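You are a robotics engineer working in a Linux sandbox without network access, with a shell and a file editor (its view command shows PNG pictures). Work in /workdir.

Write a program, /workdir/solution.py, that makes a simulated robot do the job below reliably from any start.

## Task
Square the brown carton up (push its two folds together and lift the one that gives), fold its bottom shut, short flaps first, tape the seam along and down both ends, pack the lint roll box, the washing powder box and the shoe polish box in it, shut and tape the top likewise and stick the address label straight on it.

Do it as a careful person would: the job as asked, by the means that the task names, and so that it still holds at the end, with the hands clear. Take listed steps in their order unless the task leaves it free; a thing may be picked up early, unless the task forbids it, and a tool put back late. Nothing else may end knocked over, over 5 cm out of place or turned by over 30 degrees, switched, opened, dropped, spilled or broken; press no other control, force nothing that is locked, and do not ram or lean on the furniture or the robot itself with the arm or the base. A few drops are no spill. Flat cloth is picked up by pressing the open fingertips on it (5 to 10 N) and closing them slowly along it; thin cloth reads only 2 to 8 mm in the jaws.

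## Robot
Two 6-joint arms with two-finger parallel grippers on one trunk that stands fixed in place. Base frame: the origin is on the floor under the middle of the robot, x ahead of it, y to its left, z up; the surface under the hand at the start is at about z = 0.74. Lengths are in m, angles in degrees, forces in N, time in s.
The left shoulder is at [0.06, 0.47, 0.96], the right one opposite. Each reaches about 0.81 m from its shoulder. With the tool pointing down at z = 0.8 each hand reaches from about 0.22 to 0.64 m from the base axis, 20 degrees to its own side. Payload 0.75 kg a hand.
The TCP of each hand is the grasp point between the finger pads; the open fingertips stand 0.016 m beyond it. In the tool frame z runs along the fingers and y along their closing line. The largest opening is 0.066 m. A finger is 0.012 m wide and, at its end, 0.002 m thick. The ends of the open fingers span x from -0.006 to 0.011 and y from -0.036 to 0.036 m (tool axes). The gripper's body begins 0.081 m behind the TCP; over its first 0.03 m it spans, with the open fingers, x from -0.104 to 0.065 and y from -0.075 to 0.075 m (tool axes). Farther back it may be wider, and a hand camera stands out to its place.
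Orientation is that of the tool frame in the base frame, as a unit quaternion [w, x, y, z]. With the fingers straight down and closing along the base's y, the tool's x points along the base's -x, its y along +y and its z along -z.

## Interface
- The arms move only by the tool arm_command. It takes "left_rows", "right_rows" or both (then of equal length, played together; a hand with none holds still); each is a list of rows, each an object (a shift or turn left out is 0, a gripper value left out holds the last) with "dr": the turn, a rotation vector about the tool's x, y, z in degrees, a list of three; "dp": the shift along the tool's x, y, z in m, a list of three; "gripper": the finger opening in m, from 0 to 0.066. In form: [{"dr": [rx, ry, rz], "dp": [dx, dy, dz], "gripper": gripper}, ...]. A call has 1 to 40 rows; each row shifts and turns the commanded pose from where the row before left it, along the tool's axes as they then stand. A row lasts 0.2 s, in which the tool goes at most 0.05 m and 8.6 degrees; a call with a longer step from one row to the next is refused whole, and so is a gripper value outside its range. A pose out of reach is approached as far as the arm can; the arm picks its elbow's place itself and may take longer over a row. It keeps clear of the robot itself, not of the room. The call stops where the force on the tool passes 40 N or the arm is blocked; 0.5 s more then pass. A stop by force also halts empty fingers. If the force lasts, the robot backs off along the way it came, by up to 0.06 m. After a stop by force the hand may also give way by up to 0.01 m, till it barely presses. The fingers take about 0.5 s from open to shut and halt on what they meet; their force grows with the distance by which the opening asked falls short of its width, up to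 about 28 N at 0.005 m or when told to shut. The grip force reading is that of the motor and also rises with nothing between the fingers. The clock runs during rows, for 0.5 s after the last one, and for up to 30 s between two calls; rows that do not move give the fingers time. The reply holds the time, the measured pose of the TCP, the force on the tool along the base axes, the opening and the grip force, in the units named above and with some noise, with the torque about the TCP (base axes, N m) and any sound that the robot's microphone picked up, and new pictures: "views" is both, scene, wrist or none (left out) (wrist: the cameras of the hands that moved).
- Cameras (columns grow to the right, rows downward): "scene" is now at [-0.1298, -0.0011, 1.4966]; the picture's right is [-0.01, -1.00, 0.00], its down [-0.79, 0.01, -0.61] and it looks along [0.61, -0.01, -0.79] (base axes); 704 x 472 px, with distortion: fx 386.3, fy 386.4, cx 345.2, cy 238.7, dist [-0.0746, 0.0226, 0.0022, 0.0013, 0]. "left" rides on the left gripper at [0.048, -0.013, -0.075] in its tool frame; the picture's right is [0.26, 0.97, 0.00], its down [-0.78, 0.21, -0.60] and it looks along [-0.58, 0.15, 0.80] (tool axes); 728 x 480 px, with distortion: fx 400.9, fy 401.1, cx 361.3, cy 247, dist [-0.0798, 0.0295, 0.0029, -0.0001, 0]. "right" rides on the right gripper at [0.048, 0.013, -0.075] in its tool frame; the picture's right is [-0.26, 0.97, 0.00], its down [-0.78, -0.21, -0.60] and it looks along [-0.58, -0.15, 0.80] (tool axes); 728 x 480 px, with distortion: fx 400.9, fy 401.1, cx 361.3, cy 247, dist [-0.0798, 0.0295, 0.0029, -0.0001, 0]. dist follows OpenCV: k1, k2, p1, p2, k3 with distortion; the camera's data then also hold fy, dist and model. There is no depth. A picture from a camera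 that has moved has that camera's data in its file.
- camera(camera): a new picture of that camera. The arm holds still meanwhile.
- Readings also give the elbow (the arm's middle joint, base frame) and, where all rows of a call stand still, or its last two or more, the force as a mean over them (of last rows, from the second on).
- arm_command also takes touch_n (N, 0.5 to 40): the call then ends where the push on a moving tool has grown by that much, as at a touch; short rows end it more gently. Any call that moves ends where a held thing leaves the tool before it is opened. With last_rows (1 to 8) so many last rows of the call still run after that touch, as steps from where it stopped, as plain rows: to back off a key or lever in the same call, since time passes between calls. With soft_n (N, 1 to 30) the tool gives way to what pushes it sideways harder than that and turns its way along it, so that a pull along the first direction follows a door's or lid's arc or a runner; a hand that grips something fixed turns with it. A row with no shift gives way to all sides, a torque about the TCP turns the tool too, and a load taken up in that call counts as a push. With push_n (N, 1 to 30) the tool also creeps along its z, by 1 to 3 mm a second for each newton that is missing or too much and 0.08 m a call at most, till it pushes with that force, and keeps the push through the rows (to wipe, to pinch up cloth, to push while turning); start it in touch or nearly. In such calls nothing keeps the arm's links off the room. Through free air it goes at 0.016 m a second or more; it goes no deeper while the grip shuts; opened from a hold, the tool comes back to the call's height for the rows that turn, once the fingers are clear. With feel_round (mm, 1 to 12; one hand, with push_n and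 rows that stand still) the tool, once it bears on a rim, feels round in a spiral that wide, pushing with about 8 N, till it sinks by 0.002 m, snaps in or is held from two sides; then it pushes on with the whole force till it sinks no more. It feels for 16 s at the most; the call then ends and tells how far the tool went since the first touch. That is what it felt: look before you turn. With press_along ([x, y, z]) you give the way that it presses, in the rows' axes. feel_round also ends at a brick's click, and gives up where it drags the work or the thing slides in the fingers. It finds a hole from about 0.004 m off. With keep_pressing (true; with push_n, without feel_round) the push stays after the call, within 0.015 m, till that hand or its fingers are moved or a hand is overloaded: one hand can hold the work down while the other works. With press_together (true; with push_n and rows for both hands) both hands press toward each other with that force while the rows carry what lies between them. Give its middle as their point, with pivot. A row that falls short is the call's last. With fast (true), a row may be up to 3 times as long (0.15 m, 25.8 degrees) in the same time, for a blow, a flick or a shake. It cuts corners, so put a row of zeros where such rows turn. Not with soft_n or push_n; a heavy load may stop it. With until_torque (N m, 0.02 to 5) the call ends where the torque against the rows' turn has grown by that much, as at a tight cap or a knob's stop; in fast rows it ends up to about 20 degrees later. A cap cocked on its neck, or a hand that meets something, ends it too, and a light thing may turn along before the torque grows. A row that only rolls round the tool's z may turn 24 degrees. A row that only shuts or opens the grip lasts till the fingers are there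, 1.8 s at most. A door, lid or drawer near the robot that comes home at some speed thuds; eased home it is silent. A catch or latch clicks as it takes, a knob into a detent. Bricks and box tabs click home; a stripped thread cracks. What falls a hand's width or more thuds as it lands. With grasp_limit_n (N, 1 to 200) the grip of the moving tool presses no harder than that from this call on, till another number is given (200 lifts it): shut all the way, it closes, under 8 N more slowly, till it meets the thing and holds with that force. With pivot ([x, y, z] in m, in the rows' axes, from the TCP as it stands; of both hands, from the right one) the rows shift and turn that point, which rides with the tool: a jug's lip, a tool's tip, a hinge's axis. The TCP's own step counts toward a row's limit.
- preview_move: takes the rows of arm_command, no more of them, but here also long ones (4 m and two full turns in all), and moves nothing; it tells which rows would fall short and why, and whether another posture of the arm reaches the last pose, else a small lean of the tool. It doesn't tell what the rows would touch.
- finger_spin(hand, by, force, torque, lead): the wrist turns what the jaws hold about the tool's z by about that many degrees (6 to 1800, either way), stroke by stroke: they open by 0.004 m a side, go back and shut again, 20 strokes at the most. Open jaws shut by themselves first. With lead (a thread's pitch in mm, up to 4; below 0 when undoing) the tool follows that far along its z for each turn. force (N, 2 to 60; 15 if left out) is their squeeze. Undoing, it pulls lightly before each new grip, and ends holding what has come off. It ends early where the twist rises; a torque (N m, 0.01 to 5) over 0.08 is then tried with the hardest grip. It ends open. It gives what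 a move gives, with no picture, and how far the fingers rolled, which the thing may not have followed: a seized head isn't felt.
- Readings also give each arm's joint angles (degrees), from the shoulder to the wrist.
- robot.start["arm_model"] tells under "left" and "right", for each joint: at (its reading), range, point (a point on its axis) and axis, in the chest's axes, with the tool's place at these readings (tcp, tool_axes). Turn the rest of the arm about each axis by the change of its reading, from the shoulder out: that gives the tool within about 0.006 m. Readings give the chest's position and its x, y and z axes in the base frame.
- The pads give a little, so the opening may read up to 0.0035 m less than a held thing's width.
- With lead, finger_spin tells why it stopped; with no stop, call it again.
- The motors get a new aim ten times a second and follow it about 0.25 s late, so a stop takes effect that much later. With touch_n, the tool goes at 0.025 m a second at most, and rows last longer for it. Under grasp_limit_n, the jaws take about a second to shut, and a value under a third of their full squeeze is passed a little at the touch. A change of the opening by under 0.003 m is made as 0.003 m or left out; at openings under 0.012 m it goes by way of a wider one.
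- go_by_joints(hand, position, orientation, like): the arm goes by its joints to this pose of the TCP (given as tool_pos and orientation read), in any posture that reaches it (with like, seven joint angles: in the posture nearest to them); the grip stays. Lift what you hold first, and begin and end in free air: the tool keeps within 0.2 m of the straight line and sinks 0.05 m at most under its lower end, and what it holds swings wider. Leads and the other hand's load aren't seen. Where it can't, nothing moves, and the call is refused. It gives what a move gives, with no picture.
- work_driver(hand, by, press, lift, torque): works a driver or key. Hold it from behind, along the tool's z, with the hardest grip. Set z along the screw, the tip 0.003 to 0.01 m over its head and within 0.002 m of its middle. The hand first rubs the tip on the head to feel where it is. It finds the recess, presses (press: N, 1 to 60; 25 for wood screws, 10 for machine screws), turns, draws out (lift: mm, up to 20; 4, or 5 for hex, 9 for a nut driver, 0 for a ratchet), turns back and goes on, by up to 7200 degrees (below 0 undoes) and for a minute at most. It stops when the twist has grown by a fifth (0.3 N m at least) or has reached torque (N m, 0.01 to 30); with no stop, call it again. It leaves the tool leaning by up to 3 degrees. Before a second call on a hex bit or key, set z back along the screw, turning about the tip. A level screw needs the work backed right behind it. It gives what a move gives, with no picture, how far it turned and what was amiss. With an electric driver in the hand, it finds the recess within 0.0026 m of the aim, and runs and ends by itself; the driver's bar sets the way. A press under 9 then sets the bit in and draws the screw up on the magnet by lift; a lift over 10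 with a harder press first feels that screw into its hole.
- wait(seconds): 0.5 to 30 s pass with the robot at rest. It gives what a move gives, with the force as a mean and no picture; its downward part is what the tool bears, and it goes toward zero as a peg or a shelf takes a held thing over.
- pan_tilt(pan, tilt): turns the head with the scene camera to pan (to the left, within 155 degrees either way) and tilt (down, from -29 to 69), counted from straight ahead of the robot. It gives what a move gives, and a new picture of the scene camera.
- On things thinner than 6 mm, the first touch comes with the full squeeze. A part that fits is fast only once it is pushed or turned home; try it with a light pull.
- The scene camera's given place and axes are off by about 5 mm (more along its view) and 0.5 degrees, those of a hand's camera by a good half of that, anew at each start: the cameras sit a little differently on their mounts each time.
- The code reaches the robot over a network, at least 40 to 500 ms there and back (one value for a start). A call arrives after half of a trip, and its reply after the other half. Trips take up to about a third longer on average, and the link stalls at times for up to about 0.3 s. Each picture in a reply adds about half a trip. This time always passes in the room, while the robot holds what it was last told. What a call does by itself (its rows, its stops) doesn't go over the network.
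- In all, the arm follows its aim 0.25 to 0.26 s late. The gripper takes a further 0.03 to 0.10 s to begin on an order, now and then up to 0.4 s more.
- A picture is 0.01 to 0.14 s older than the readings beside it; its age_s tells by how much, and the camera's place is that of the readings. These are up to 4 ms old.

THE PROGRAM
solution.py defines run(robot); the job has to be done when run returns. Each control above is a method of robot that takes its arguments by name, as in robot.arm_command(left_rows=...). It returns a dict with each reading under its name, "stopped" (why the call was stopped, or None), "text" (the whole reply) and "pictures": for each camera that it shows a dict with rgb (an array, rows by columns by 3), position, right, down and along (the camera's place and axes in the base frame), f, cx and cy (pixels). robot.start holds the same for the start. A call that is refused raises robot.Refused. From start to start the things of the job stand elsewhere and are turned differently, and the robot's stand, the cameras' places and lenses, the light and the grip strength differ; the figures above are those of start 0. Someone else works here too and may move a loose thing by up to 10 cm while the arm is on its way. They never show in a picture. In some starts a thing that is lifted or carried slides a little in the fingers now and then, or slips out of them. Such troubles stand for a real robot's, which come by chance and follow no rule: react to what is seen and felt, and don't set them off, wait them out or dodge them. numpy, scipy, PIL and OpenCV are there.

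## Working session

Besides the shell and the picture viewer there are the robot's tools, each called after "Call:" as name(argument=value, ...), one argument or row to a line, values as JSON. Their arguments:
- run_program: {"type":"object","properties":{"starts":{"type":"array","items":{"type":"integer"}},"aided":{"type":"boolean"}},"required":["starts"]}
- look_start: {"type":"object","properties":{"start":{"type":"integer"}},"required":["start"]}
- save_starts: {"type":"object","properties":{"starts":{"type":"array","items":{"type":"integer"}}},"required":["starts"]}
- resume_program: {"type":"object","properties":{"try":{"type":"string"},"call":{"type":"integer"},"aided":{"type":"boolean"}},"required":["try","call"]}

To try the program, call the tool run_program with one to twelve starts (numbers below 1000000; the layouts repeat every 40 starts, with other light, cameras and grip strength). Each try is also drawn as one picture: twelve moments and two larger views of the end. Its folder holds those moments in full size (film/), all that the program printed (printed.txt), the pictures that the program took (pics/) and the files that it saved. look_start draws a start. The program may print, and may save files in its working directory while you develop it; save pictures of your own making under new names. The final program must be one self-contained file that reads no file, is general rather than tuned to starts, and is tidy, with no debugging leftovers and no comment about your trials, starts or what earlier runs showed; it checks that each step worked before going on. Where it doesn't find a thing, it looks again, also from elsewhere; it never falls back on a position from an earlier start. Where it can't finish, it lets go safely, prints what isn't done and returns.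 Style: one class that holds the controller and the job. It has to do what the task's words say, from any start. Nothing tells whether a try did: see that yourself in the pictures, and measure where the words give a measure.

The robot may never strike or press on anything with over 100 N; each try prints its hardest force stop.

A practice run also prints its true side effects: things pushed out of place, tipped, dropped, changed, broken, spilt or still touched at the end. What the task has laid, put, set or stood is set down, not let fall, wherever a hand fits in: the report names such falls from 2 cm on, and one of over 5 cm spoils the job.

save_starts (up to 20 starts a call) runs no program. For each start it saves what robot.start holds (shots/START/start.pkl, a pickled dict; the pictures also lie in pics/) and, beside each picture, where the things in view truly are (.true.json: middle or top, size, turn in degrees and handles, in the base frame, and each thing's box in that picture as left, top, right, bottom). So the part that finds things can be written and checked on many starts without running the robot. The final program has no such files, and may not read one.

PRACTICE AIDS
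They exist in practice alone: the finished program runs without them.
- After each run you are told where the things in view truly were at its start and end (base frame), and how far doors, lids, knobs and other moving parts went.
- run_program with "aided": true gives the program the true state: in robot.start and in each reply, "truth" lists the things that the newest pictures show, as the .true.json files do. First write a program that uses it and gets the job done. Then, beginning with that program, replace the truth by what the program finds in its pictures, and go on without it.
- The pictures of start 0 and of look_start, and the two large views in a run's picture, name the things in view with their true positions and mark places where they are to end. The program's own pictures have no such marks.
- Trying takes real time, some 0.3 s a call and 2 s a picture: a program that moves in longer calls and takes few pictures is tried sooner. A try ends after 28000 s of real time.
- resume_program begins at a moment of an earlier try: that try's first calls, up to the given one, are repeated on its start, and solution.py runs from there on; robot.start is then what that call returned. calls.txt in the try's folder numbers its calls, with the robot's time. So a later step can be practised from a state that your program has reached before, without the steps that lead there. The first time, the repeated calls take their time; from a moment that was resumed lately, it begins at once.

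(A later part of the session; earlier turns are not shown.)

```bash
cd /workdir && cat src/b_see.py src/e_look.py src/f_boxes.py src/g_square.py
```

```text
def log_colour(rgb):
    """Log ratios of red to green and green to blue, and the log brightness."""
    level = np.log(cv2.GaussianBlur(rgb.astype(np.float32), (0, 0), 0.6) + 6)
    return np.stack([level[..., 0] - level[..., 1], level[..., 1] - level[..., 2], level.mean(-1)], -1)


def sample(image, pixels):
    flat = np.asarray(pixels, np.float32).reshape(len(pixels), -1, 2)
    values = cv2.remap(image, flat[..., 0], flat[..., 1], cv2.INTER_LINEAR, borderMode=cv2.BORDER_REPLICATE)
    return values.reshape(pixels.shape[:-1] + image.shape[2:])


def in_sight(view, points, faces=()):
    """Which points lie in the picture with neither an arm nor one of the faces before them."""
    pixels, rays = project(view, points), points - view["place"]
    seen = (pixels > 3).all(1) & (pixels < np.array(view["rgb"].shape[1::-1]) - 4).all(1)
    length = np.linalg.norm(rays, axis=1)
    rays = rays / length[:, None]
    spheres = np.concatenate(view["arms"])
    spheres = spheres[np.linalg.norm(spheres[:, :3] - view["place"], axis=1) > spheres[:, 3] + 0.012]
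    centres = spheres[:, :3] - view["place"]
    along = rays @ centres.T
    seen &= ~(((centres**2).sum(1) - along**2 < spheres[:, 3]**2) & (along > 0) & (along < length[:, None])).any(1)
    for face in [PLATFORM, *faces]:
        normal = np.cross(face[1] - face[0], face[2] - face[1])
        reach = ((face[0] - view["place"]) @ normal) / (rays @ normal + 1e-15)
        hits = view["place"] + rays * reach[:, None]
        inward = np.cross(normal, np.roll(face, -1, 0) - face)
        seen &= ~((hits @ inward.T > (inward * face).sum(1)).all(1) & (reach > 0) & (reach < length - 0.004))
    return seen


def wood_colour(views):
    """The table's colour in one camera's pictures, against which all other colours are judged."""
    points = np.random.default_rng(0).random((3000, 3)) * (0.45, 0.9, 0) + (0.24, -0.5, TABLE)
    colours = np.concatenate([sample(log_colour(v["rgb"]), project(v, points))[in_sight(v, points)] for v in views])
    return np.median(colours[colours[:, 2] > np.percentile(colours[:, 2], 55)], 0)


def likeness(view, colour):
    """How much each pixel has a colour, from 0 to 1."""
    a, b, light = np.moveaxis(view["colour"], -1, 0)
    ramps = {"card": lambda: ((a + b + 0.19 * light - 0.04) / 0.06, (0.35 - a + b) / 0.1, (0.6 - a - b) / 0.1),
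             "green": lambda: ((-a - 0.14) / 0.12, (b + 0.2) / 0.1),
             "blue": lambda: ((-a - b - 0.5) / 0.15, (-b - 0.25) / 0.1),
             "red": lambda: ((a - 0.2) / 0.15, (a - b - 0.25) / 0.15),
             "orange": lambda: ((b - 0.2) / 0.12, (a - 0.1) / 0.1),
             "gun": lambda: ((a - 0.17) / 0.1, (a + b - 0.3) / 0.15),
             "white": lambda: ((-a - b - 0.12) / 0.1, (light + 0.6) / 0.25, (a + 0.3) / 0.1, (b + 0.42) / 0.1),
             "dark": lambda: ((-light - 0.5) / 0.25, (-a - b - 0.15) / 0.12)}[colour]()
    return np.clip(np.min(ramps, 0), 0, 1).astype(np.float32)


def outline(view, faces):
    mask = np.zeros(view["rgb"].shape[:2], np.uint8)
    for face in faces:
        ring = np.linspace(face, np.roll(face, -1, 0), 3, endpoint=False, axis=1).reshape(-1, 3)
        cv2.fillPoly(mask, [np.round(project(view, ring) * 16).astype(np.int32)], 1, shift=4)
    return mask.astype(np.float32)


def coverage(view, faces, colour):
    """The share of a thing's outside that shows its colour, as far as that is in sight."""
    faces = np.array(faces)
    centres, normals = faces.mean(1), np.cross(faces[:, 1] - faces[:, 0], faces[:, 2] - faces[:, 1])
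    facing = ((centres - centres.mean(0)) * normals).sum(1) * ((view["place"] - centres) * normals).sum(1) > 0
    points = np.concatenate([(k * faces + (1 - k) * centres[:, None])[facing].reshape(-1, 3) for k in (0.3, 0.8)])
    seen = in_sight(view, points)
    shades = {"colour": sample(view["colour"], project(view, points))}
    return likeness(shades, colour)[seen].sum() / max(seen.sum(), 0.4 * len(seen))


def rims(faces):
    return np.concatenate([np.stack([face, np.roll(face, -1, 0)], 1) for face in faces])


def fit(views, model, guess, spread, colour, screens=(), scales=(1, 0.5, 0.2, 0.08)):
    """The parameters at which a model's edges lie best on those in the pictures, and how well they do (0 to 1).

    The model gives the faces and the edges of the thing; screens are faces that may hide it."""
    guess, spread, random = np.array(guess, float), np.array(spread, float), np.random.default_rng(0)
    best, maps, quality = guess, [likeness(view, colour) for view in views], 0.0
    counts = np.ceil(np.linalg.norm(np.diff(model(guess)[1], axis=1)[:, 0], axis=1) / 0.008).astype(int)
    edge = np.repeat(np.arange(len(counts)), counts)
    share = np.concatenate([(np.arange(n) + 0.5) / n for n in counts])[:, None]

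    def points(edges):
        return edges[edge, 0] * (1 - share) + edges[edge, 1] * share

    for scale in scales:
        faces, edges = model(best)
        here, moved = points(edges), [points(model(best + 0.01 * s)[1]) for s in np.diag(spread)]
        profiles, slopes, offsets = [], [], np.arange(-40, 40.1, 0.5)
        for view, like in zip(views, maps):
            pixels = project(view, here)
            tangent = project(view, here + 0.01 * (edges[edge, 1] - edges[edge, 0])) - pixels
            tangent /= np.linalg.norm(tangent, axis=1, keepdims=True) + 1e-9
            seen = in_sight(view, here, list(faces) + list(screens))
            if not seen.any():
                continue
            pixels, tangent = pixels[seen], tangent[seen]
            normal = tangent[:, ::-1] * (1, -1)
            line = pixels[:, None] + offsets[:, None] * normal[:, None]
            shade = sum(sample(view["colour"], line + k * tangent[:, None]) for k in (-1.2, 0, 1.2)) * vec(0.6, 0.6, 0.33)
            jump = np.linalg.norm(np.roll(shade, -2, 1) - np.roll(shade, 2, 1), axis=2)
            mask, has = outline(view, faces), sample(like, line)
            side = sample(mask, pixels + 3 * normal) - sample(mask, pixels - 3 * normal)
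            border = sum(np.roll(has, -k, 1) - np.roll(has, k, 1) for k in (1, 2, 4, 6)) / 4
            profiles.append(0.6 * jump / (jump + 0.15) + 0.6 * side[:, None] * border)
            slopes.append(np.stack([((project(view, m[seen]) - pixels) * normal).sum(1) * 100 for m in moved], 1))
        if not profiles:
            return best, 0.0
        profiles, slopes = np.concatenate(profiles).astype(np.float32), np.concatenate(slopes)
        profiles -= np.median(profiles[:, 50:-50], axis=1, keepdims=True)
        profiles[:, :8] = profiles[:, -8:] = 0
        blur = np.clip(0.25 * scale * np.median(np.linalg.norm(slopes, axis=1)), 0.4, 4)
        smooth = cv2.GaussianBlur(profiles, (0, 1), 2 * blur)

        def scores(changes):
            where = np.clip(80 + 2 * changes @ slopes.T, 0, 159.9)
            low, rows = where.astype(int), np.arange(len(slopes))
            value = smooth[rows, low] + (smooth[rows, low + 1] - smooth[rows, low]) * (where - low)
            return value.mean(1) - 0.001 * (((best - guess) / spread + changes)**2).sum(1)

        change = np.zeros(len(guess))
        for reach in (1, 0.5):
            tries = np.r_[[change], change + random.uniform(-1, 1, (700, len(guess))) * scale * reach]
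            change = tries[scores(tries).argmax()]
        for reach, axis in itertools.product((1, 0.3, 0.1), np.eye(len(guess))):
            tries = change + np.linspace(-1, 1, 21)[:, None] * axis * scale * reach
            change = tries[scores(tries).argmax()]
        best, quality = best + change * spread, scores(change[None])[0] * min(1, len(slopes) / (0.25 * len(edge)))
    return best, quality


def from_above(view, colour, z):
    """A grid over the table at height z, 4 mm fine, and how much it has a colour: -0.5 to 0.5, or 0 where hidden."""
    grid = np.stack(np.meshgrid(np.arange(0.08, 0.8, 0.004), np.arange(-0.68, 0.48, 0.004), [z], indexing="ij"), -1)[:, :, 0]
    seen = in_sight(view, grid.reshape(-1, 3)).reshape(grid.shape[:2])
    return grid, (sample(cv2.blur(likeness(view, colour), (2, 2)), project(view, grid)) - 0.5) * seen


def candidates(view, colour, z, size, yaws, count=2, rim=0.02):
    """The places and headings at which a rectangle of a colour stands out best from what lies round it."""
    grid, like = from_above(view, colour, z)
    reach = int((np.hypot(*size[:2]) / 2 + rim) / 0.004) + 2
    cells = np.moveaxis(np.mgrid[-reach:reach + 1, -reach:reach + 1], 0, -1) * 0.004
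    scores = []
    for yaw in yaws:
        out = (np.abs(cells @ turn(Z, yaw)[:2, :2]) - np.array(size[:2]) / 2).max(-1)
        inside, ring = out < 0, (out > 0.002) & (out < rim)
        scores.append(cv2.filter2D(like, -1, inside / inside.sum() - 0.7 * ring / ring.sum(), borderType=cv2.BORDER_CONSTANT))
    scores, found = np.array(scores), []
    while len(found) < count and scores.max() > 0.3:
        k, i, j = np.unravel_index(scores.argmax(), scores.shape)
        found.append(vec(*grid[i, j, :2], yaws[k]))
        scores[:, np.linalg.norm(grid - grid[i, j], axis=-1) < 0.7 * size[1]] = 0
    return found


def best_fit(fits, least):
    place, quality = max(fits, key=lambda found: found[1], default=(None, 0))
    return place if quality > least else None


def quad(centre, u, v):
    return np.array([centre - u - v, centre + u - v, centre + u + v, centre - u + v])


def cuboid(centre, axes, half):
    h = axes.T * np.array(half)[:, None]
    return [quad(centre + s * h[k], h[k - 1], h[k - 2]) for k in range(3) for s in (-1, 1)]


def disc(centre, axes, radius, count=16):
    return centre + radius * np.array([heading(a) for a in np.arange(count) * 360 / count]) @ axes.T

    # Looking

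    def look(self, camera="scene", head=(0, 55)):
        view = corrected(self.shoot(camera, head if camera == "scene" else None), self.error[camera])
        view["colour"] = log_colour(view["rgb"]) - self.wood[camera]
        return view

    def find_flat(self, view):
        guesses = candidates(view, "card", TABLE + 0.01, FLAT, np.arange(45, 136, 5))
        return best_fit([fit([view], flat_model, guess, (0.02, 0.02, 6), "card") for guess in guesses], 0.12)

    def find_box(self, view, name):
        """A box on the table: its middle and the heading of its long side."""
        (colour, size), fits = GOODS[name], []
        for x, y, _ in candidates(view, colour, TABLE + size[2] / 2, size + 0.01, np.arange(0, 180, 15), 4):
            if clearance([on_table((x, y, 0), (0.01, 0.01, 0.01))], self.blocks_of("gun")) > 0.005:
                rough = [fit([view], box_model(size), (x, y, yaw), (0.012, 0.012, 14), colour, scales=(1, 0.4, 0.15))
                         for yaw in range(0, 180, 20)]
                fits.append(fit([view], box_model(size), best_fit(rough, -1), (0.005, 0.005, 8), colour))
        return best_fit(fits, 0.2)

    def find_label(self, view):
        fits = []
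        for guess in candidates(view, "white", TABLE + LABEL_HEIGHT, LABEL, np.arange(-60, 61, 10), 6):
            place, quality = fit([view], label_model, guess, (0.015, 0.015, 12), "white")
            feeder = np.array([vec(*place[:2], TABLE + LABEL_HEIGHT) + turn(Z, place[2]) @ vec(x, y, 0)
                               for x in (0, 0.03, 0.06) for y in (-0.048, 0.048)])
            if sample(likeness(view, "dark"), project(view, feeder)).mean() > 0.5:
                fits.append((place, quality))
        return best_fit(fits, 0.3)

    def find_gun(self, view):
        hubs = candidates(view, "red", TABLE + 0.053, (0.064, 0.064), [0], 4)
        rough = [fit([view], gun_model, (*(hub - turn(Z, yaw) @ ROLL)[:2], yaw), (0.01, 0.01, 10), "gun", scales=(1, 0.4))
                 for hub in hubs for yaw in range(-45, 61, 15)]
        guess = best_fit(rough, 0.1)
        return None if guess is None else best_fit([fit([view], gun_model, guess, (0.005, 0.005, 4), "gun")], 0.2)

    def blocks_of(self, *names):
        return [box for key, box in self.obstacles.items() if key.startswith(names)]

    def note(self, name, place):
        self.things[name] = place
        self.obstacles.update({f"{name} {k}": box for k, box in enumerate(blocks(name, place))})

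    def forget(self, name):
        self.obstacles = {key: box for key, box in self.obstacles.items() if not key.startswith(name)}

    def views(self):
        """Pictures of the table, from ever more places."""
        yield self.look()
        self.rest(*HANDS)
        for head in ((0, 55), (20, 48), (-20, 48)):
            yield self.look(head=head)
        for hand in HANDS:
            for q in SURVEY[[7, 4, 1]]:
                self.travel(hand, q)
                yield self.look(hand)
            self.rest(hand)

    def locate(self, *names):
        """Finds things on the table afresh."""
        missing = list(names)
        for view in self.views():
            for name in list(missing):
                place = self.find_box(view, name) if name in GOODS else getattr(self, "find_" + name)(view)
                if place is not None and in_sight(view, np.concatenate(MODELS[name][0](place)[0])).mean() > 0.6:
                    self.note(name, place)
                    missing.remove(name)
            if not missing:
                return
        raise Failed("not found: " + ", ".join(missing))

    def refine(self, name, *cameras):
        """Measures a thing from close by; false if it is no longer where it was."""
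        model, colour, least = MODELS[name]
        place, quality = fit([self.look(camera) for camera in cameras], model, self.things[name], (0.012, 0.012, 10), colour)
        log("refine", name, place, place - self.things[name], quality)
        if quality > least:
            self.note(name, place)
        return quality > least

    # Sliding and carrying things

    def plan_slide(self, name, goal):
        """A hand and its waypoints that slide a thing to a goal with two fingertips pressed on its top."""
        start, top = self.things[name], TABLE + SHAPES[name][0][0][2]
        force = -Z * (4 if name in GOODS else 8)
        for leans, way, hand in itertools.product(((0, 0), (20, 20), (40, 10), (40, 40), (55, 20)), (90, -90), HANDS):
            ends = [(vec(*place[:2], top) + 0.008 * heading(place[2] + way), turn(Z, place[2] + way) @ turn(Y, -lean) @ DOWN)
                    for place, lean in zip((start, goal), leans)]
            path = [shifted(at(*ends[0]), 0.04 * Z), at(*ends[0], force=force), at(*ends[1], force=force),
                    shifted(at(*ends[1]), 0.04 * Z)]
            if self.workable(hand, path, opening=0.05, ignore=[name]):
                return hand, path
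        return None

    def slide(self, name, goal):
        plan = self.plan_slide(name, goal)
        if plan is None:
            raise Failed(f"the {name} is out of reach")
        hand, (above, first, last, clear) = plan
        before = self.things[name]
        self.approach(hand, plan[1], 0.05 if name in GOODS else OPEN)
        if self.refine(name, hand, "scene") and np.linalg.norm(self.things[name][:2] - before[:2]) < 0.008:
< truncated lines 285-298 >
..., -40)):
        """The hands and tool poses (in the box's axes) that can take a box where it lies."""
        size, grips = GOODS[name][1], []
        for lean, way in itertools.product(leans, (0, 180)):
            back = np.clip(lean / 45, -1, 1) * 0.015 * (abs(lean) > 20)
            grip = turn(Z, way) @ vec(-back, 0, size[2] - 0.008), turn(Z, way) @ turn(Y, -lean) @ DOWN
            grips += [(hand, grip) for hand in sorted(HANDS, key=lambda hand: SIDE[hand] * place[1]) if self.workable(
                hand, [self.holding(place, grip, 0.06), self.holding(place, grip)], 0.001, opening=OPEN, ignore=[name])]
        return grips

    def plan_carry(self, name, choices, ignore=()):
        """The first of the choices of hand, grip and goal that works, with the least height at which the box gets there."""
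        start, size = self.things[name], GOODS[name][1]
        others = [box for key, box in self.obstacles.items() if not key.startswith(name)]
        for hand, grip, goal in choices:
            goal = vec(*goal[:2], start[2] + wrap(goal[2] - start[2]))
            way = [on_table(place, size) for place in np.linspace(start, goal, 12)]
            lift = 0.015 + max([0] + [box[0][2] + box[2][2] + 0.005 - TABLE for box in others if clearance(way, [box]) < 0.01])
            path = [self.holding(place, grip, z) for place, z in
                    ((start, 0.06), (start, 0), (start, lift), (goal, lift), (goal, 0), (goal, max(lift, 0.06)))]
            if self.trace(hand, path[-2:]) and self.workable(hand, path, 0.001, opening=OPEN, ignore=[name, *ignore]):
                return hand, grip, goal, lift, path
        return None

    def parking(self, name, zones, reach=0.7):
        """Choices that bring a box to a free place outside the zones, the nearest first."""
        start, size = self.things[name], GOODS[name][1]
        grips = self.box_grips(name, start)
        others = self.blocks_of(*(set(SHAPES) - {name}), "carton")
        spots = [vec(x, y) for x in np.arange(0.29, 0.63, 0.015) for y in np.arange(-0.36, 0.33, 0.02)]
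        for spot in sorted(spots, key=lambda spot: np.linalg.norm(spot - start[:2])):
            for hand in HANDS:
                outward = spot - shoulder(hand)[:2]
                yaw = start[2] + wrap(0.5 * azimuth(outward) - start[2], 180)
                box = [on_table((*spot, yaw), size)]
                if np.linalg.norm(outward) < reach and clearance(box, zones) > 0.012 and clearance(box, others) > 0.032:
                    yield from ((hand, grip, (*spot, yaw)) for owner, grip in grips if owner == hand)

    def nearer_place(self, name):
        """Where a box that no hand can grip may be slid, so that one can."""
        start, size = self.things[name], GOODS[name][1]
        others = self.blocks_of(*(set(SHAPES) - {name}), "carton")
        least = min(0.012, clearance(self.blocks_of(name), others) - 0.002)
        for distance, way, twist in itertools.product((0.04, 0.07, 0.1, 0.14), range(90, 271, 15), (0, 25, -25)):
            change = distance * heading(way) + twist * Z
            if (clearance([on_table(start + change * share, size) for share in np.linspace(0.2, 1, 5)], others) > least
                    and all(self.box_grips(name, start + change * share) for share in (1, 0.7))
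                    and self.plan_slide(name, start + change)):
                return start + change
        return None

    def take_box(self, name, hand, grip, path):
        """Grips a box and lifts it a little; false if it is no longer there."""
        size = GOODS[name][1]
        self.approach(hand, path, OPEN)
        if not self.refine(name, hand):
            return False
        low = self.holding(self.things[name], grip)
        self.go(hand, shifted(low, 0.04 * Z))
        self.settle(hand, within=0.0015)
        if self.go(hand, low, step=0.01):
            self.settle(hand)
            self.set_grip(hand, 0, 10)
        if abs(self.width(hand) - size[1] + 0.001) > 0.005:
            self.let_go(hand)
            return False
        self.forget(name)
        body = rod(vec(size[1] - size[0], 0, size[2]) / 2, vec(size[0] - size[1], 0, size[2]) / 2, size[1] / 2, 3)
        self.held[hand], self.payload[hand] = placed(body, (-grip[1].T @ grip[0], grip[1].T)), (1.0, NONE)
        return True

    def let_go(self, hand, opening=OPEN, away=0.06 * Z):
        self.held[hand], self.payload[hand] = np.zeros((0, 4)), (0.0, NONE)
        self.set_grip(hand, opening)
        self.shift(hand, away)

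    def move_box(self, name, zones, reach=0.7):
        """Sets a box down outside the zones, or first slides it to where it can be gripped."""
        plan = self.plan_carry(name, self.parking(name, zones, reach))
        if plan is None:
            goal = self.nearer_place(name)
            if goal is None:
                raise Failed(f"the {name} can't be moved")
            return self.slide(name, goal)
        hand, grip, goal, lift, path = plan
        if self.take_box(name, hand, grip, path):
            if self.go(hand, shifted(self.aim[hand], lift * Z), path[3], shifted(path[4], 0.01 * Z), step=0.015, angle=5):
                self.go(hand, path[4], step=0.005)
            self.let_go(hand)
            self.note(name, goal)
        self.rest(hand)
        self.locate(name)

    def clear(self, zones):
        """Takes the boxes out of the zones."""
        for _ in range(8):
            in_the_way = [name for name in GOODS if name in self.things and clearance(self.blocks_of(name), zones) < 0.002]
            if not in_the_way:
                return
            self.move_box(min(in_the_way, key=lambda name: self.things[name][1]), zones)
        raise Failed("the boxes can't be cleared away")

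    # Squaring the carton up

    def shutting_place(self):
        room = [clearance(self.blocks_of("gun", "label"), [on_table(place, (2 * LONG, 2 * SHORT, 0.1)),
                                                           on_table(place, (0.36, 0.07, 0.1))]) for place in SHUTTING]
        return SHUTTING[np.minimum(room, 0.035).argmax()]

    def at_folds(self, place, gap=0.0, lift=0.0, angle=0.0, push=0.0):
        """Waypoints with a fingertip at each fold of the carton, which opens by an angle round its flat place."""
        along, fold = heading(place[2]), 0.15 * (Z * sin(angle) + heading(place[2]) * (1 - cos(angle)))
        middle = vec(*place[:2], TABLE + lift) - along * 0.085 * (angle / 90)**2
        thrust = push * unit(FLAT[0] * along - fold)
        return {hand: at(middle - SIDE[hand] * along * (FLAT[0] / 2 + gap) + rise,
                         frame(SIDE[hand] * along * sin(lean) - Z * cos(lean), y=along), FOLD_TIP[hand], SIDE[hand] * thrust)
                for hand, lean, rise in (("left", 10 + 0.35 * angle, (0.002 + 0.0001 * angle) * Z), ("right", 6, fold + 0.008 * Z))}

    def squaring_zones(self, place):
        """The parts of the table that are needed to bring the flat carton to a place, square it there and stand it up."""
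        shutting = self.shutting_place()
        return ([blocks("flat", via)[0] for via in np.linspace(self.things["flat"], place, 5)[1:]]
                + [on_table(place, (0.45, 0.06, 0.1)), on_table((STANDING + shutting) / 2, (0.26, 0.2, 0.1))])

    def squaring_place(self):
        """The place to square the carton at: clear of the gun and the feeder, and of as many boxes as can be."""
        start, fixed, choices = self.things["flat"], self.blocks_of("gun", "label"), []
        least = min(0.008, clearance(fixed, blocks("flat", start)))
        grid = itertools.product(np.arange(0.34, 0.43, 0.02), np.arange(-0.18, 0.03, 0.015), range(78, 126, 6))
        for place in [start, *np.array(list(grid))]:
            zones = self.squaring_zones(place)
            if place[0] > 0.335 and footprint(zones[3])[:, 0].min() > 0.19 and clearance(fixed, zones[3:]) > 0:
                in_the_way = sum(clearance(self.blocks_of(name), zones) < 0.002 for name in GOODS)
                choices.append((in_the_way + max(0, 2 - clearance(fixed, zones[3:]) / 0.01) + abs(place[2] - 100) / 100
                                + max(0, least - clearance(fixed, zones)) / 0.003 + abs(place[1] + 0.08) * 3
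                                + 0.4 * (place is not start), tuple(place)))
        for _, place in sorted(choices):
            stages = [self.at_folds(place, 0.012, 0.012, angle) for angle in (0, 45, 90)]
            if all(self.workable(hand, [stage[hand] for stage in stages], ignore=["flat", *GOODS], opening=FOLD_OPENING[hand])
                   for hand in HANDS) and self.workable("right", self.standing_path(vec(*(place - 0.04 * heading(place[2])), 80))):
                return vec(*place)
        raise Failed("there is no room to square the carton")

    def make_room(self):
        """Clears the boxes away and slides the flat carton to where it can be squared."""
        for _ in range(5):
            place, shutting = self.squaring_place(), self.shutting_place()
            self.clear(self.squaring_zones(place) + [on_table(shutting, (0.26, 0.19, 0.1)), on_table(shutting, (0.38, 0.08, 0.1))])
            if np.all(np.abs(place - self.things["flat"]) < (0.008, 0.008, 3)):
                return
            self.slide("flat", place)
        raise Failed("the flat carton doesn't get to a free place")

    def open_up(self, push):
        """Pushes the folds together and lifts the right one; false if the carton stays flat.

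        Only a push on the upper layer opens it, so the right hand's inner finger rests on top as a depth gauge."""
        before = self.things["flat"]
        for hand in HANDS:
            self.approach(hand, [self.at_folds(before, 0.01, lift, angle)[hand] for lift, angle in ((0.07, 0), (0.01, 0), (0.01, 90))],
                          FOLD_OPENING[hand])
        if not self.refine("flat", "scene", *HANDS) or np.linalg.norm(self.things["flat"][:2] - before[:2]) > 0.012:
            return False
        place = self.things["flat"]
        self.move({hand: [low] for hand, low in self.at_folds(place, 0.008, 0.01).items()})
        self.settle(*HANDS, within=0.0015)
        self.move({hand: [loaded(low, -2 * Z)] for hand, low in self.at_folds(place, 0.008, -0.004).items()}, step=0.005, hold=2)
        lifts = {hand: self.pose(hand)[0][2] - low[0][2] for hand, low in self.at_folds(place).items()}
        lifts["left"] += 0.002
        log("lifts", lifts)

        def fold(stages, down=0.0, step=0.005):
            self.move({hand: [loaded(self.at_folds(place, 0, lifts[hand], *stage)[hand], -down * Z * (hand == "right"))
                              for stage in stages] for hand in HANDS}, step=step, hold=1)

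        fold([(0, 3)], 2)
        fold([(0, push)], 2)
        fold([(6, push), (12, push), (20, 12), (30, 7)])
        view, tube = self.look(), place + heading(place[2]) * 0.066
        opened, flat = (fit([view], tube_model, (*tube, angle), (0.01, 0.01, 3, 3), "card")[1] for angle in (31, 4))
        span = np.linalg.norm(self.point("left", FOLD_TIP["left"]) - self.point("right", FOLD_TIP["right"]))
        log("span", span, opened, flat); self.say()
        if opened < flat:
            fold([(2, 6)])
            self.move({hand: [self.at_folds(place, 0.012, lift)[hand] for lift in (0.005, 0.08)] for hand in HANDS})
            return False
        fold([(angle, 4) for angle in range(40, 91, 10)], step=0.008)
        self.things["tube"] = vec(*(place - heading(place[2]) * 0.01), 90)
        return True

    def fit_tube(self):
        self.things["tube"], quality = fit([self.look()], tube_model, self.things["tube"], (0.02, 0.02, 8, 15), "card")
        log("tube", self.things["tube"], quality); self.say()
        if quality < 0.12:
            raise Failed("the opened carton is lost from sight")
        self.obstacles["carton"] = on_table(self.things["tube"], (0.24, 0.25, 0.157))
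        return self.things["tube"]

    def overbend(self, angle):
        """Presses on the opened carton and carries its top past square and back, so that the creases stay square."""
        tube = self.things["tube"]
        along = heading(tube[2])
        axes = frame(along * sin(6) - Z * cos(6), y=along)

        def top(lean, force, inward=0.018):
            return at(vec(*tube[:2], TABLE + 0.005) + along * (inward - 0.097) + 0.152 * (Z * sin(lean) - along * cos(lean)),
                      axes, force=force)

        self.go("right", top(tube[3], -2 * Z, 0), top(tube[3], -8 * Z, 0), step=0.006, angle=3)
        self.go("right", top(tube[3], -8 * Z), grip=0.004, hold=2)
        self.go("left", shifted(self.aim["left"], 0.01 * along + 0.01 * Z), shifted(self.aim["left"], 0.03 * along + 0.1 * Z),
                shifted(self.aim["left"], 0.14 * along + 0.16 * Z))
        self.go("right", *(top(lean, along - 13 * Z) for lean in np.linspace(tube[3], angle, 6)), step=0.008, hold=1)
        self.go("right", *(top(lean, NONE) for lean in np.linspace(angle, 95, 5)), shifted(top(95, NONE), 0.05 * Z), step=0.008)

    def square_up(self):
        for push in (18, 18, 22, 22, 25):
            self.make_room()
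            if self.open_up(push):
                break
            self.rest(*HANDS)
            self.locate("flat", *GOODS)
        else:
            raise Failed("the carton stays flat")
        self.forget("flat")
        self.fit_tube()
        self.overbend(128)
        self.rest(*HANDS)
        if abs(self.fit_tube()[3] - 90) > 15:
            raise Failed("the carton doesn't stay square")

    def standing_path(self, tube):
        """The right hand's waypoints that lift the carton by its upper bottom flap and stand it on its top flaps."""
        along, ahead = heading(tube[2]), heading(tube[2] - 90)
        first = vec(*tube[:2], TABLE + 0.003) + 0.153 * (Z * sin(tube[3]) - along * cos(tube[3])) - 0.104 * ahead
        last = vec(*STANDING[:2], 0) + SHORT * heading(STANDING[2] - 100)

        def hold(point, yaw, pitch):
            return at(point, turn(Z, yaw - 90) @ turn(Y, pitch) @ frame(X, x=-Y), NONE)

        path = [hold(first - 0.07 * ahead + 0.03 * Z, tube[2], 35), hold(first, tube[2], 35)]
        for share, pitch, z in ((0.06, 50, 0.23), (0.23, 70, 0.28), (0.5, 88, 0.285), (0.9, 100, 0.26), (1, 98, 0.236),
                                (1, 92, 0.229), (1, 85, 0.285)):
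            point = first + (last - first) * share
            path.append(hold(vec(*point[:2], TABLE + z), tube[2] + (STANDING[2] - tube[2]) * share, pitch))
        return path

    def stand_up(self):
        path = self.standing_path(self.things["tube"])
        self.approach("right", path, OPEN)
        self.pinch("right", path[:2])
        self.go("right", *path[2:-1], step=0.012, angle=4, hold=1)
        self.set_grip("right", 0.05)
        self.go("right", path[-1])
        self.stand(STANDING, 0)
        self.carton[3] = -12
        self.find_carton()
```

```bash
cd /workdir && cat dev/har.py dev/build.sh dev/logs.sh dev/t.sh dev/g.sh dev/film.py dev/off.py dev/lay2.py dev/plan40.py solution.py
```

```text
import sys,pickle,re,glob,traceback,os,time
sys.path.insert(0,'/workdir/dev')
import job
from job import *
np.set_printoptions(precision=3,suppress=True,linewidth=220)
_f=[]
def log(*a):
    if not _f: _f.append(open('log.txt','w'))
    _f[0].write(' '.join(str(x) for x in a)+'\n'); _f[0].flush()
job.log=log; job.print=log
class Dev(Packer):
    verbose=0; n=0
    def __init__(s,robot,resume=None):
        s.truth={}; s.lags=[]; s.marks={}; s.kept=[]
        super().__init__(robot)
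        if resume:
            s.marks=pickle.load(open(f'/workdir/runs/{resume[0]}/marks.pkl','rb')); st=pickle.loads(s.marks[resume[1]]); s.__dict__.update(st); s.marks={k:v for k,v in s.marks.items() if k<=resume[1]}
            if 'left_tool_pos' in robot.start: assert np.abs(np.subtract(robot.start['right_tool_pos'],s.reading['right_tool_pos'])).max()<.003,'resume mismatch'
    def mark(s,name=''):
        st={k:v for k,v in s.__dict__.items() if k not in ('robot','marks','verbose','lags','kept')}; st['reading']={k:v for k,v in s.reading.items() if k!='pictures'}
        s.marks[s.n]=pickle.dumps(st); pickle.dump(s.marks,open('marks.pkl','wb')); log(f'== mark {s.n} {name} t={s.reading["time"]:.0f}')
    def call(s,control,**a):
        try: r=super().call(control,**a)
        except s.robot.Refused as e: log('REFUSED',control,e); raise
        s.n+=1
        if r.get('pictures'):
            for t in r.get('truth') or []:
                s.truth[t['name'].replace('brown carton ','')]=t
                if t['name'].endswith('wall') and 'now' in t and 'left wall' in s.truth: s.truth['left wall']={**s.truth['left wall'],'now':180-t['now'] if 'back' in t['name'] else t['now']}
        x=[l for l in r['text'].split('\n') if l and not re.match(r'(time|left_|right_|chest|head pan|(left|right) joints allow|stops so|picture)',l)]
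        x=[l[:150] for l in x if control in ('arm_command','wait') or r['stopped']]
        if control=='arm_command':
            for h in HANDS:
                if h+'_rows' in a: s.lags.append((h,s.aim_joints[h],s.aim_joints[h]-s.joints(h),s.drag[h],s.trim[h],s.aim[h][2]))
        if x or (s.verbose and control=='arm_command'): log(f'#{s.n}',*[s.brief(h) for h in HANDS if h+'_rows' in a],*x)
        return r
    def brief(s,h):
        return f"{h[0]} {s.point(h)} e{((s.aim[h][0]-s.pose(h)[0])*1000).round().astype(int)} F{np.round(s.reading[h+'_force']).astype(int)} w{s.width(h):.3f} q{s.joints(h).round().astype(int)}"
    def shoot(s,camera,head=None):
        v=super().shoot(camera,head); s.kept.append((s.n,{**v,'rgb':cv2.imencode('.png',v['rgb'])[1]},dict(s.truth),dict(s.error),pickle.dumps((s.carton,s.things,s.wood)))); return v
    def say(s,*names):
        o=[]
        for n,t in s.truth.items():
            if 'now' in t and (n=='left wall' or 'flap' in n and abs(t['now'])>1.5): o.append(''.join(w[0] if i!=1 or w=='wall' else w[0].upper() for i,w in enumerate(n.replace('back','Kback').split()[:2]))+f"={t['now']:.0f}")
            elif n in ('brown carton',)+names: o.append(f"{n.split()[-1]}:{t.get('centre',t.get('top'))} y{t['yaw']:.0f} t{t.get('tilt')}")
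        log(f'#{s.n} T',' '.join(sorted(o)))
    def check(s):
        o=[]
        for n,p in s.things.items():
            t=s.truth.get({'gun':'red tape gun','label':'address label','flat':'inside'}.get(n,n))
            if not t or not s.blocks_of(n): continue
            c=vec(*t['top'][:2],0)+turn(Z,t['yaw'])@vec(.075,.045,0) if n=='flat' else t['centre']
            o.append(f"{n[:4]} {(p[0]-c[0])*1000:.0f},{(p[1]-c[1])*1000:.0f},{wrap(p[2]-t['yaw']-90*(n not in('flat','gun')),180):.0f}")
        log('err',*o)
    def gun_truth(s):
        g=s.truth['red tape gun']; p,R,_=s.pose('right'); v=R.T@(np.array(g['centre'])-g['handles'][0]); o=R.T@(np.array(g['centre'])-p)
        sw=np.degrees(np.arctan2(v[0],v[2])); ln=np.degrees(np.arcsin(v[1]/np.linalg.norm(v)))+10.25
        A=gun_in_hand((sw,ln,0,0,0))[1]; rol=p+R@(o+A@ROLLER); c=s.truth['brown carton']; a=heading(c['yaw']+180); a=a*np.sign(a@heading(s.carton[2])); r=np.cross(Z,a)
        m=np.array(c['centre']); m=m-r*.076*np.sign((m-s.rim()[0])@r); m[2]=s.rim()[0][2]
        log(f'#{s.n} T gun sw {sw:.1f} play {ln:.1f} grip',(-A.T@o-GRIP).round(3),'roller s,t,z',vec((rol-m)@a,(rol-m)@r,(rol-m)[2]),f'lean {np.degrees(np.arcsin((R@A)[:,0]@a)):.0f}','C',m[:2],c['yaw'],c.get('tilt'),f"w{s.width('right')}",'e',((s.aim['right'][0]-p)*1000).round().astype(int))
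    def peek(s,*names,head=None):
        s.shoot('scene',head); s.say(*names)
def go(robot,f,resume=None):
    d=Dev(robot,resume)
    try: f(d)
    except BaseException: log(''.join(traceback.format_exc().splitlines(True)[-7:]))
    pickle.dump(d.kept,open('kept.pkl','wb')); pickle.dump(d.lags,open('lags.pkl','wb'))
#!/bin/bash
cd /workdir; cat src/[a-z]_*.py > dev/job.py
#!/bin/bash
# logs of the latest run: logs.sh [tail] [width]
cd /workdir; N=$(ls runs | sed 's/_.*//' | sort -n | tail -1); for r in runs/${N}_*; do echo "--- $r"; tail -${1:-40} $r/log.txt | cut -c1-${2:-220}; done
#!/bin/bash
/workdir/dev/logs.sh ${1:-150} | grep -B1 ' T \|stopp\|Fail\|== mark\|heard' | grep -v '^--$' | sed 's/ q\[[^]]*\]//; s/  */ /g'
#!/bin/bash
/workdir/dev/logs.sh ${1:-60} | sed 's/  */ /g; s/ grip \[\([^ ]*\) [^]]*\]/ \1/; s/ r \[.*heard/ heard/; s/ w0.*//; s/T gun //; s/roller s,t,z//; s/np.float64//g' | sed -E 's/([0-9]\.[0-9]{3})[0-9]+/\1/g'
# film.py run idx,idx,... [x0 y0 x1 y1] [cols] : crops of film frames ('k' prefix: kept pictures)
from kept import *
import glob
run=sys.argv[1]; run=sorted(glob.glob(f'/workdir/runs/{run}*'))[0].split('/')[-1]
F=sorted(glob.glob(f'/workdir/runs/{run}/film/*.png')); box=[int(a) for a in sys.argv[3:7]] or [0,0,728,480]; ims=[]
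for t in sys.argv[2].split(','):
    im=load(run)[int(t[1:])][1]['rgb'] if t[0]=='k' else cv2.imread(F[int(t)])[...,::-1]
    ims.append(np.ascontiguousarray(im[box[1]:box[3],box[0]:box[2]] if im.shape[1]!=728 else im))
cols=int(sys.argv[7]) if len(sys.argv)>7 else min(len(ims),3); w=min(1100//cols,700)
sheet([cv2.resize(i,None,fx=w/i.shape[1],fy=w/i.shape[1],interpolation=cv2.INTER_CUBIC) for i in ims],cols)
from kept import *
job.log=print
class _R: start=pickle.load(open('/workdir/shots/0/start.pkl','rb'))
def state(run=None,call=None):
    k=Packer(_R); k.say=lambda *a:None; k.peek=k.say
    if run: k.__dict__.update(pickle.loads(pickle.load(open(f'/workdir/runs/{run}/marks.pkl','rb'))[call]))
    return k
def why(h,W):
    for q in inverse(h,W[0]):
        o=[]
        for w in W:
            q=nearest(h,w,q)
            if q is None: o.append('far'); break
            o.append(' '.join(f'{x:.0f}' for x in q)+('!' if margin(q)<2 else ''))
        print(' | '.join(o))
def best(k,h,W,**o):
    P=k.trace(h,W)
    if not P: return None
    p=max(P,key=lambda p:k.ease(h,p)); return round(float(k.ease(h,p)),2),round(float(k.room(h,p,**o).min()*1000))
def getview(run,i=-1):
    n,s,t,e,(c,th,w)=load(run)[i]; v=corrected(s,e[s['camera']]); v['colour']=log_colour(v['rgb'])-w[s['camera']]; return v,t,c
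def facegap(k,h,w,opening,flaps=None,skip=10):
    c=k.carton.copy()
    if flaps is not None: c[4:]=flaps
    S=placed(np.r_[hand_spheres(opening),k.held[h]][skip:],w); g=[]
    for f in carton_model(k.height,k.lower)(c)[0]:
        u,v=f[1]-f[0],f[2]-f[1]; g.append(gap_to(S,(f.mean(0),np.c_[unit(u),unit(v),unit(np.cross(u,v))],vec(np.linalg.norm(u)/2,np.linalg.norm(v)/2,.001))))
    return round(min(g)*1000)
from kept import *
def layout(n):
    T={t['name']:t for t in json.load(open(f'/workdir/shots/{n}/pics/000_scene.true.json'))['things']}
    t=T['brown carton inside']; c=vec(*t['top'][:2],0)+turn(Z,t['yaw'])@vec(.075,.045,0); L={'flat':vec(c[0],c[1],wrap(t['yaw']+180))}
    if 'red tape gun' in T: t=T['red tape gun']; L['gun']=vec(*t['centre'][:2],t['yaw'])
    else: L['gun']=vec(.42,-.5,10)
    for b in list(GOODS)+['address label']: t=T[b]; L[b.replace('address ','')]=vec(*t['centre'][:2],wrap(t['yaw']+90,180))
    return L
S=300
def px(p): return np.round(np.stack([(0.42-p[...,1])*S,(0.75-p[...,0])*S],-1)).astype(np.int32)
def rect(im,p,size,col,off=0,th=-1):
    q=quad(vec(p[0],p[1],0)+heading(p[2])*off,heading(p[2])*size[0]/2,heading(p[2]+90)*size[1]/2)
    cv2.fillPoly(im,[px(q)],col) if th<0 else cv2.polylines(im,[px(q)],True,col,th)
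def plot(L,n):
    im=np.full((int(.6*S),int(1.02*S),3),235,np.uint8); im[-1]=0; im[:,-1]=0
    cv2.line(im,tuple(px(vec(.222,.5))),tuple(px(vec(.222,-.7))),(150,150,150))
    rect(im,L['flat'],FLAT,(200,160,110)); rect(im,L['label'],(.12,.118),(60,60,80),.026); rect(im,L['label'],LABEL,(255,255,255))
    for f in gun_model(L['gun'])[0]: cv2.fillPoly(im,[px(f)],(230,120,0))
    for b,col in zip(GOODS,((0,170,0),(0,80,255),(220,0,0))): rect(im,L[b],GOODS[b][1],col)
    cv2.putText(im,str(n),(3,15),0,.5,(0,0,0)); return im
if __name__=='__main__':
    ims=[]
    for n in range(40):
        L=layout(n); im=plot(L,n); rect(im,(.36,-.08,150),(.227,.157),(0,0,0),th=1); ims.append(im)
    sheet(ims,6)
    A=np.array([[*layout(n)['gun'],*layout(n)['label']] for n in range(40)]); print(A.min(0),A.max(0),np.median(A,0))
from lay2 import *
import time
job.log=print
ims=[]
class R: start=pickle.load(open('/workdir/shots/0/start.pkl','rb'))
COL=dict(zip(GOODS,((0,170,0),(0,80,255),(220,0,0))))
for n in range(40):
    t=time.time(); L=layout(n); k=Packer(R)
    for a,p in L.items(): k.note(a,p)
    im=plot(L,n)
    def mv(b,Zs,reach=.7):
        r=k.plan_carry(b,k.parking(b,Zs,reach)); g=r[2] if r else k.nearer_place(b)
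        if g is None: raise Failed(b+' stuck')
        k.note(b,g); rect(im,g,GOODS[b][1],COL[b],th=2 if r else 1)
    k.move_box=mv
    try:
        p=k.squaring_place(); S_=k.shutting_place(); Zs=k.squaring_zones(p)+[on_table(S_,(.26,.19,.1)),on_table(S_,(.38,.08,.1))]; rect(im,p,FLAT,(0,0,0),th=2); rect(im,S_,(.227,.157),(0,0,0),th=1)
        if not k.plan_slide('flat',p): print(n,'no slide')
        k.clear(Zs)
    except Failed as e: print(n,e)
    if time.time()-t>15: print(n,'t',time.time()-t)
    ims.append(im)
sheet(ims,6)
import sys; sys.path.insert(0,'/workdir/dev')
from har import *
def f(d):
    home=d.things['gun'].copy(); d.aim_gun(); d.mark('ready'); d.lay_tape(); d.mark('laid'); d.put_gun_back(home); d.rest('left')
    m,a,r=d.rim(); d.approach('right',[at(m-.22*a+.05*Z,frame(-Z+.3*a,x=-a))]); d.shoot('right'); d.rest(*HANDS); d.peek('red tape gun',head=(0,55)); d.mark('back')
def run(robot): go(robot,f,('109_start0',264))
```

```bash
cd /workdir && sed -n 20,45p src/f_boxes.py; dev/g.sh 70; ls runs | tail -5
```

```text
            raise Failed(f"the {name} is out of reach")
        hand, (above, first, last, clear) = plan
        before = self.things[name]
        self.approach(hand, plan[1], 0.05 if name in GOODS else OPEN)
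        if self.refine(name, hand, "scene") and np.linalg.norm(self.things[name][:2] - before[:2]) < 0.008:
            self.settle(hand)
            self.go(hand, shifted(first, NONE), first, step=0.01, hold=1)
            self.go(hand, last, step=0.006, angle=2, hold=1)
            self.settle(hand, but=[Z], within=0.004)
            self.go(hand, shifted(last, NONE), clear, step=0.01)
        self.rest(hand)
        self.locate(name)

    def holding(self, place, grip, lift=0.0):
        """The waypoint at which a hand with this grip has its box at a place."""
        axes = turn(Z, place[2])
        return at(vec(*place[:2], TABLE + lift) + axes @ grip[0], axes @ grip[1], NONE)

    def box_grips(self, name, place, leans=(10, 25, -10, 40, -25, 55, -40)):
        """The hands and tool poses (in the box's axes) that can take a box where it lies."""
        size, grips = GOODS[name][1], []
        for lean, way in itertools.product(leans, (0, 180)):
            back = np.clip(lean / 45, -1, 1) * 0.015 * (abs(lean) > 20)
            grip = turn(Z, way) @ vec(-back, 0, size[2] - 0.008), turn(Z, way) @ turn(Y, -lean) @ DOWN
            grips += [(hand, grip) for hand in sorted(HANDS, key=lambda hand: SIDE[hand] * place[1]) if self.workable(
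                hand, [self.holding(place, grip, 0.06), self.holding(place, grip)], 0.001, opening=OPEN, ignore=[name])]
--- runs/110_start0
stayed [ 0.394 -0.154 136.991 1.519 92.781 95.871 95.985 91.172] 0.268
#274 T KB=90 carton:[0.34, -0.213, 0.866] y-43 t90 fB=90 fT=4 lB=90 lw=90 rB=98
(-0.16, 0.03, 15)
#276 sw 56.9 play 0.1 -0.011  [-0.168 -0.008 0.032] lean 14 C [ 0.392 -0.157] -43.0 90
gun [57.776 -1.087 0.531 -0.014 0.001] 0.370
#278 sw 57.3 play -0.3 -0.011  [-0.169 -0.007 0.032] lean 14 C [ 0.392 -0.157] -43.0 90
(-0.16, -0.052, 18)
#280 sw 56.9 play -0.0 -0.011  [-0.162 -0.007 -0.047] lean 19 C [ 0.392 -0.157] -43.0 90
#285 heard: rip, rip
(-0.126, -0.016, 18, 4.8)
#286 sw 56.4 play -6.4 -0.012  [-0.125 -0.007 -0.013] lean 20 C [ 0.391 -0.156] -43.0 90
(-0.126, -0.008, 18, 3.8)
#288 sw 56.4 play -6.3 -0.012  [-0.125 -0.009 -0.004] lean 20 C [ 0.391 -0.156] -43.0 90
(-0.126, 0.006, 18, 3.2)
#290 sw 56.7 play -2.3 -0.012  [-0.102 -0.011 0.019] lean 24 C [ 0.391 -0.156] -43.0 90
lead 0.019 0.007
#291 heard: rip
(-0.094, 0.011, 18, 0.5, 8)
#292 sw 56.1 play -1.2 -0.013  [-0.119 -0.005 0.005] lean 15 C [ 0.391 -0.156] -43.0 90
gun [57.471 -2.347 0.787 -0.016 0.001] 0.414
#294 sw 56.1 play -1.2 -0.013  [-0.119 -0.005 0.005] lean 15 C [ 0.391 -0.156] -43.0 90
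(-0.035, 0.011, 18, 0.5, 8.5)
#296 sw 56.9 play -6.8 -0.013  [-0.119 -0. 0.005] lean 5 C [ 0.391 -0.156] -43.0 90
lead -0.061 -0.005
== mark 296 half t=489
gun [57.107 -6.693 1.529 -0.014 -0.002] 0.447
#298 sw 56.9 play -6.8 -0.013  [-0.119 -0. 0.005] lean 5 C [ 0.391 -0.156] -43.0 90
#305 heard: rip, rip, rip
#306 heard: rip
(0.105, 0.011, -45, 0.5, 6.5)
#307 sw 59.3 play -0.5 -0.018  [ 0.05 -0.004 0.011] lean -40 C [ 0.345 -0.113] -42.0 90
== mark 307 edge t=513
#308 heard: rip
((0.118), 0.011, -46, 0, 6)
#309 sw 59.7 play -0.5 -0.018  [ 0.06 -0.002 0.01 ] lean -42 C [ 0.345 -0.113] -42.0 90
lead -0.000 0.006
((0.126), 0.011, -46, 0, 6)
#311 sw 59.4 play -1.0 -0.019  [ 0.068 -0.003 0.01 ] lean -42 C [ 0.345 -0.113] -42.0 90
lead 0.001 0.006
#312 heard: rip
((0.134), 0.011, -46, 0, 6)
#313 sw 59.8 play -0.8 -0.018  [ 0.077 -0.002 0.01 ] lean -42 C [ 0.345 -0.113] -42.0 90
lead 0.000 0.006
((0.142), 0.011, -46, 0, 6)
#315 sw 59.9 play -0.8 -0.018  [ 0.085 -0.002 0.01 ] lean -42 C [ 0.345 -0.113] -42.0 90
lead 0.000 0.006
((0.15), 0.011, -46, 0, 6)
#317 sw 59.8 play -0.9 -0.018  [ 0.092 -0.002 0.011] lean -42 C [ 0.345 -0.113] -42.0 90
lead 0.001 0.005
#318 heard: rip, rip
((0.164), -0.024, -56)
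#319 sw 60.2 play -3.6 -0.018  [ 0.089 -0.006 0.01 ] lean -59 C [ 0.345 -0.113] -42.0 90
#320 heard: rip
(0.126, -0.018, -56, -4.8)
#321 sw 60.2 play -0.4 -0.02  [0.026 0. 0.01 ] lean -61 C [ 0.345 -0.113] -42.0 90
lead -0.023 0.022
#322 heard: rip
(0.126, -0.055, -56, -4.8)
#323 sw 60.2 play -4.0 -0.019  [ 0.011 -0.004 0.011] lean -70 C [ 0.345 -0.113] -42.0 90
lead -0.031 0.050
#324 heard: rip
(0.176, -0.052, -32)
#325 sw 64.2 play -13.1 -0.018  [0.048 0.002 0.011] lean -48 C [ 0.345 -0.113] -42.0 90
#326 heard: snap
== mark 327 laid t=540
#331 T KB=90 carton:[0.294, -0.169, 0.866] y-42 t90 fB=90 lB=90 lw=90 rB=98
#331 sw 17.1 play -0.2 -0.025  [-0.354 0.13 -0.052] lean -19 C [ 0.345 -0.113] -42.0 90
#333 T KB=90 carton:[0.294, -0.169, 0.866] y-42 t90 fB=90 gun:[0.443, -0.409, 0.771] y2 t5 lB=90 lw=90 rB=98
#345 T KB=90 carton:[0.294, -0.169, 0.866] y-42 t90 fB=90 gun:[0.443, -0.414, 0.769] y2 t0 lB=90 lw=90 rB=98
== mark 345 back t=579
106_start0
107_start0
108_start0
109_start0
110_start0
```

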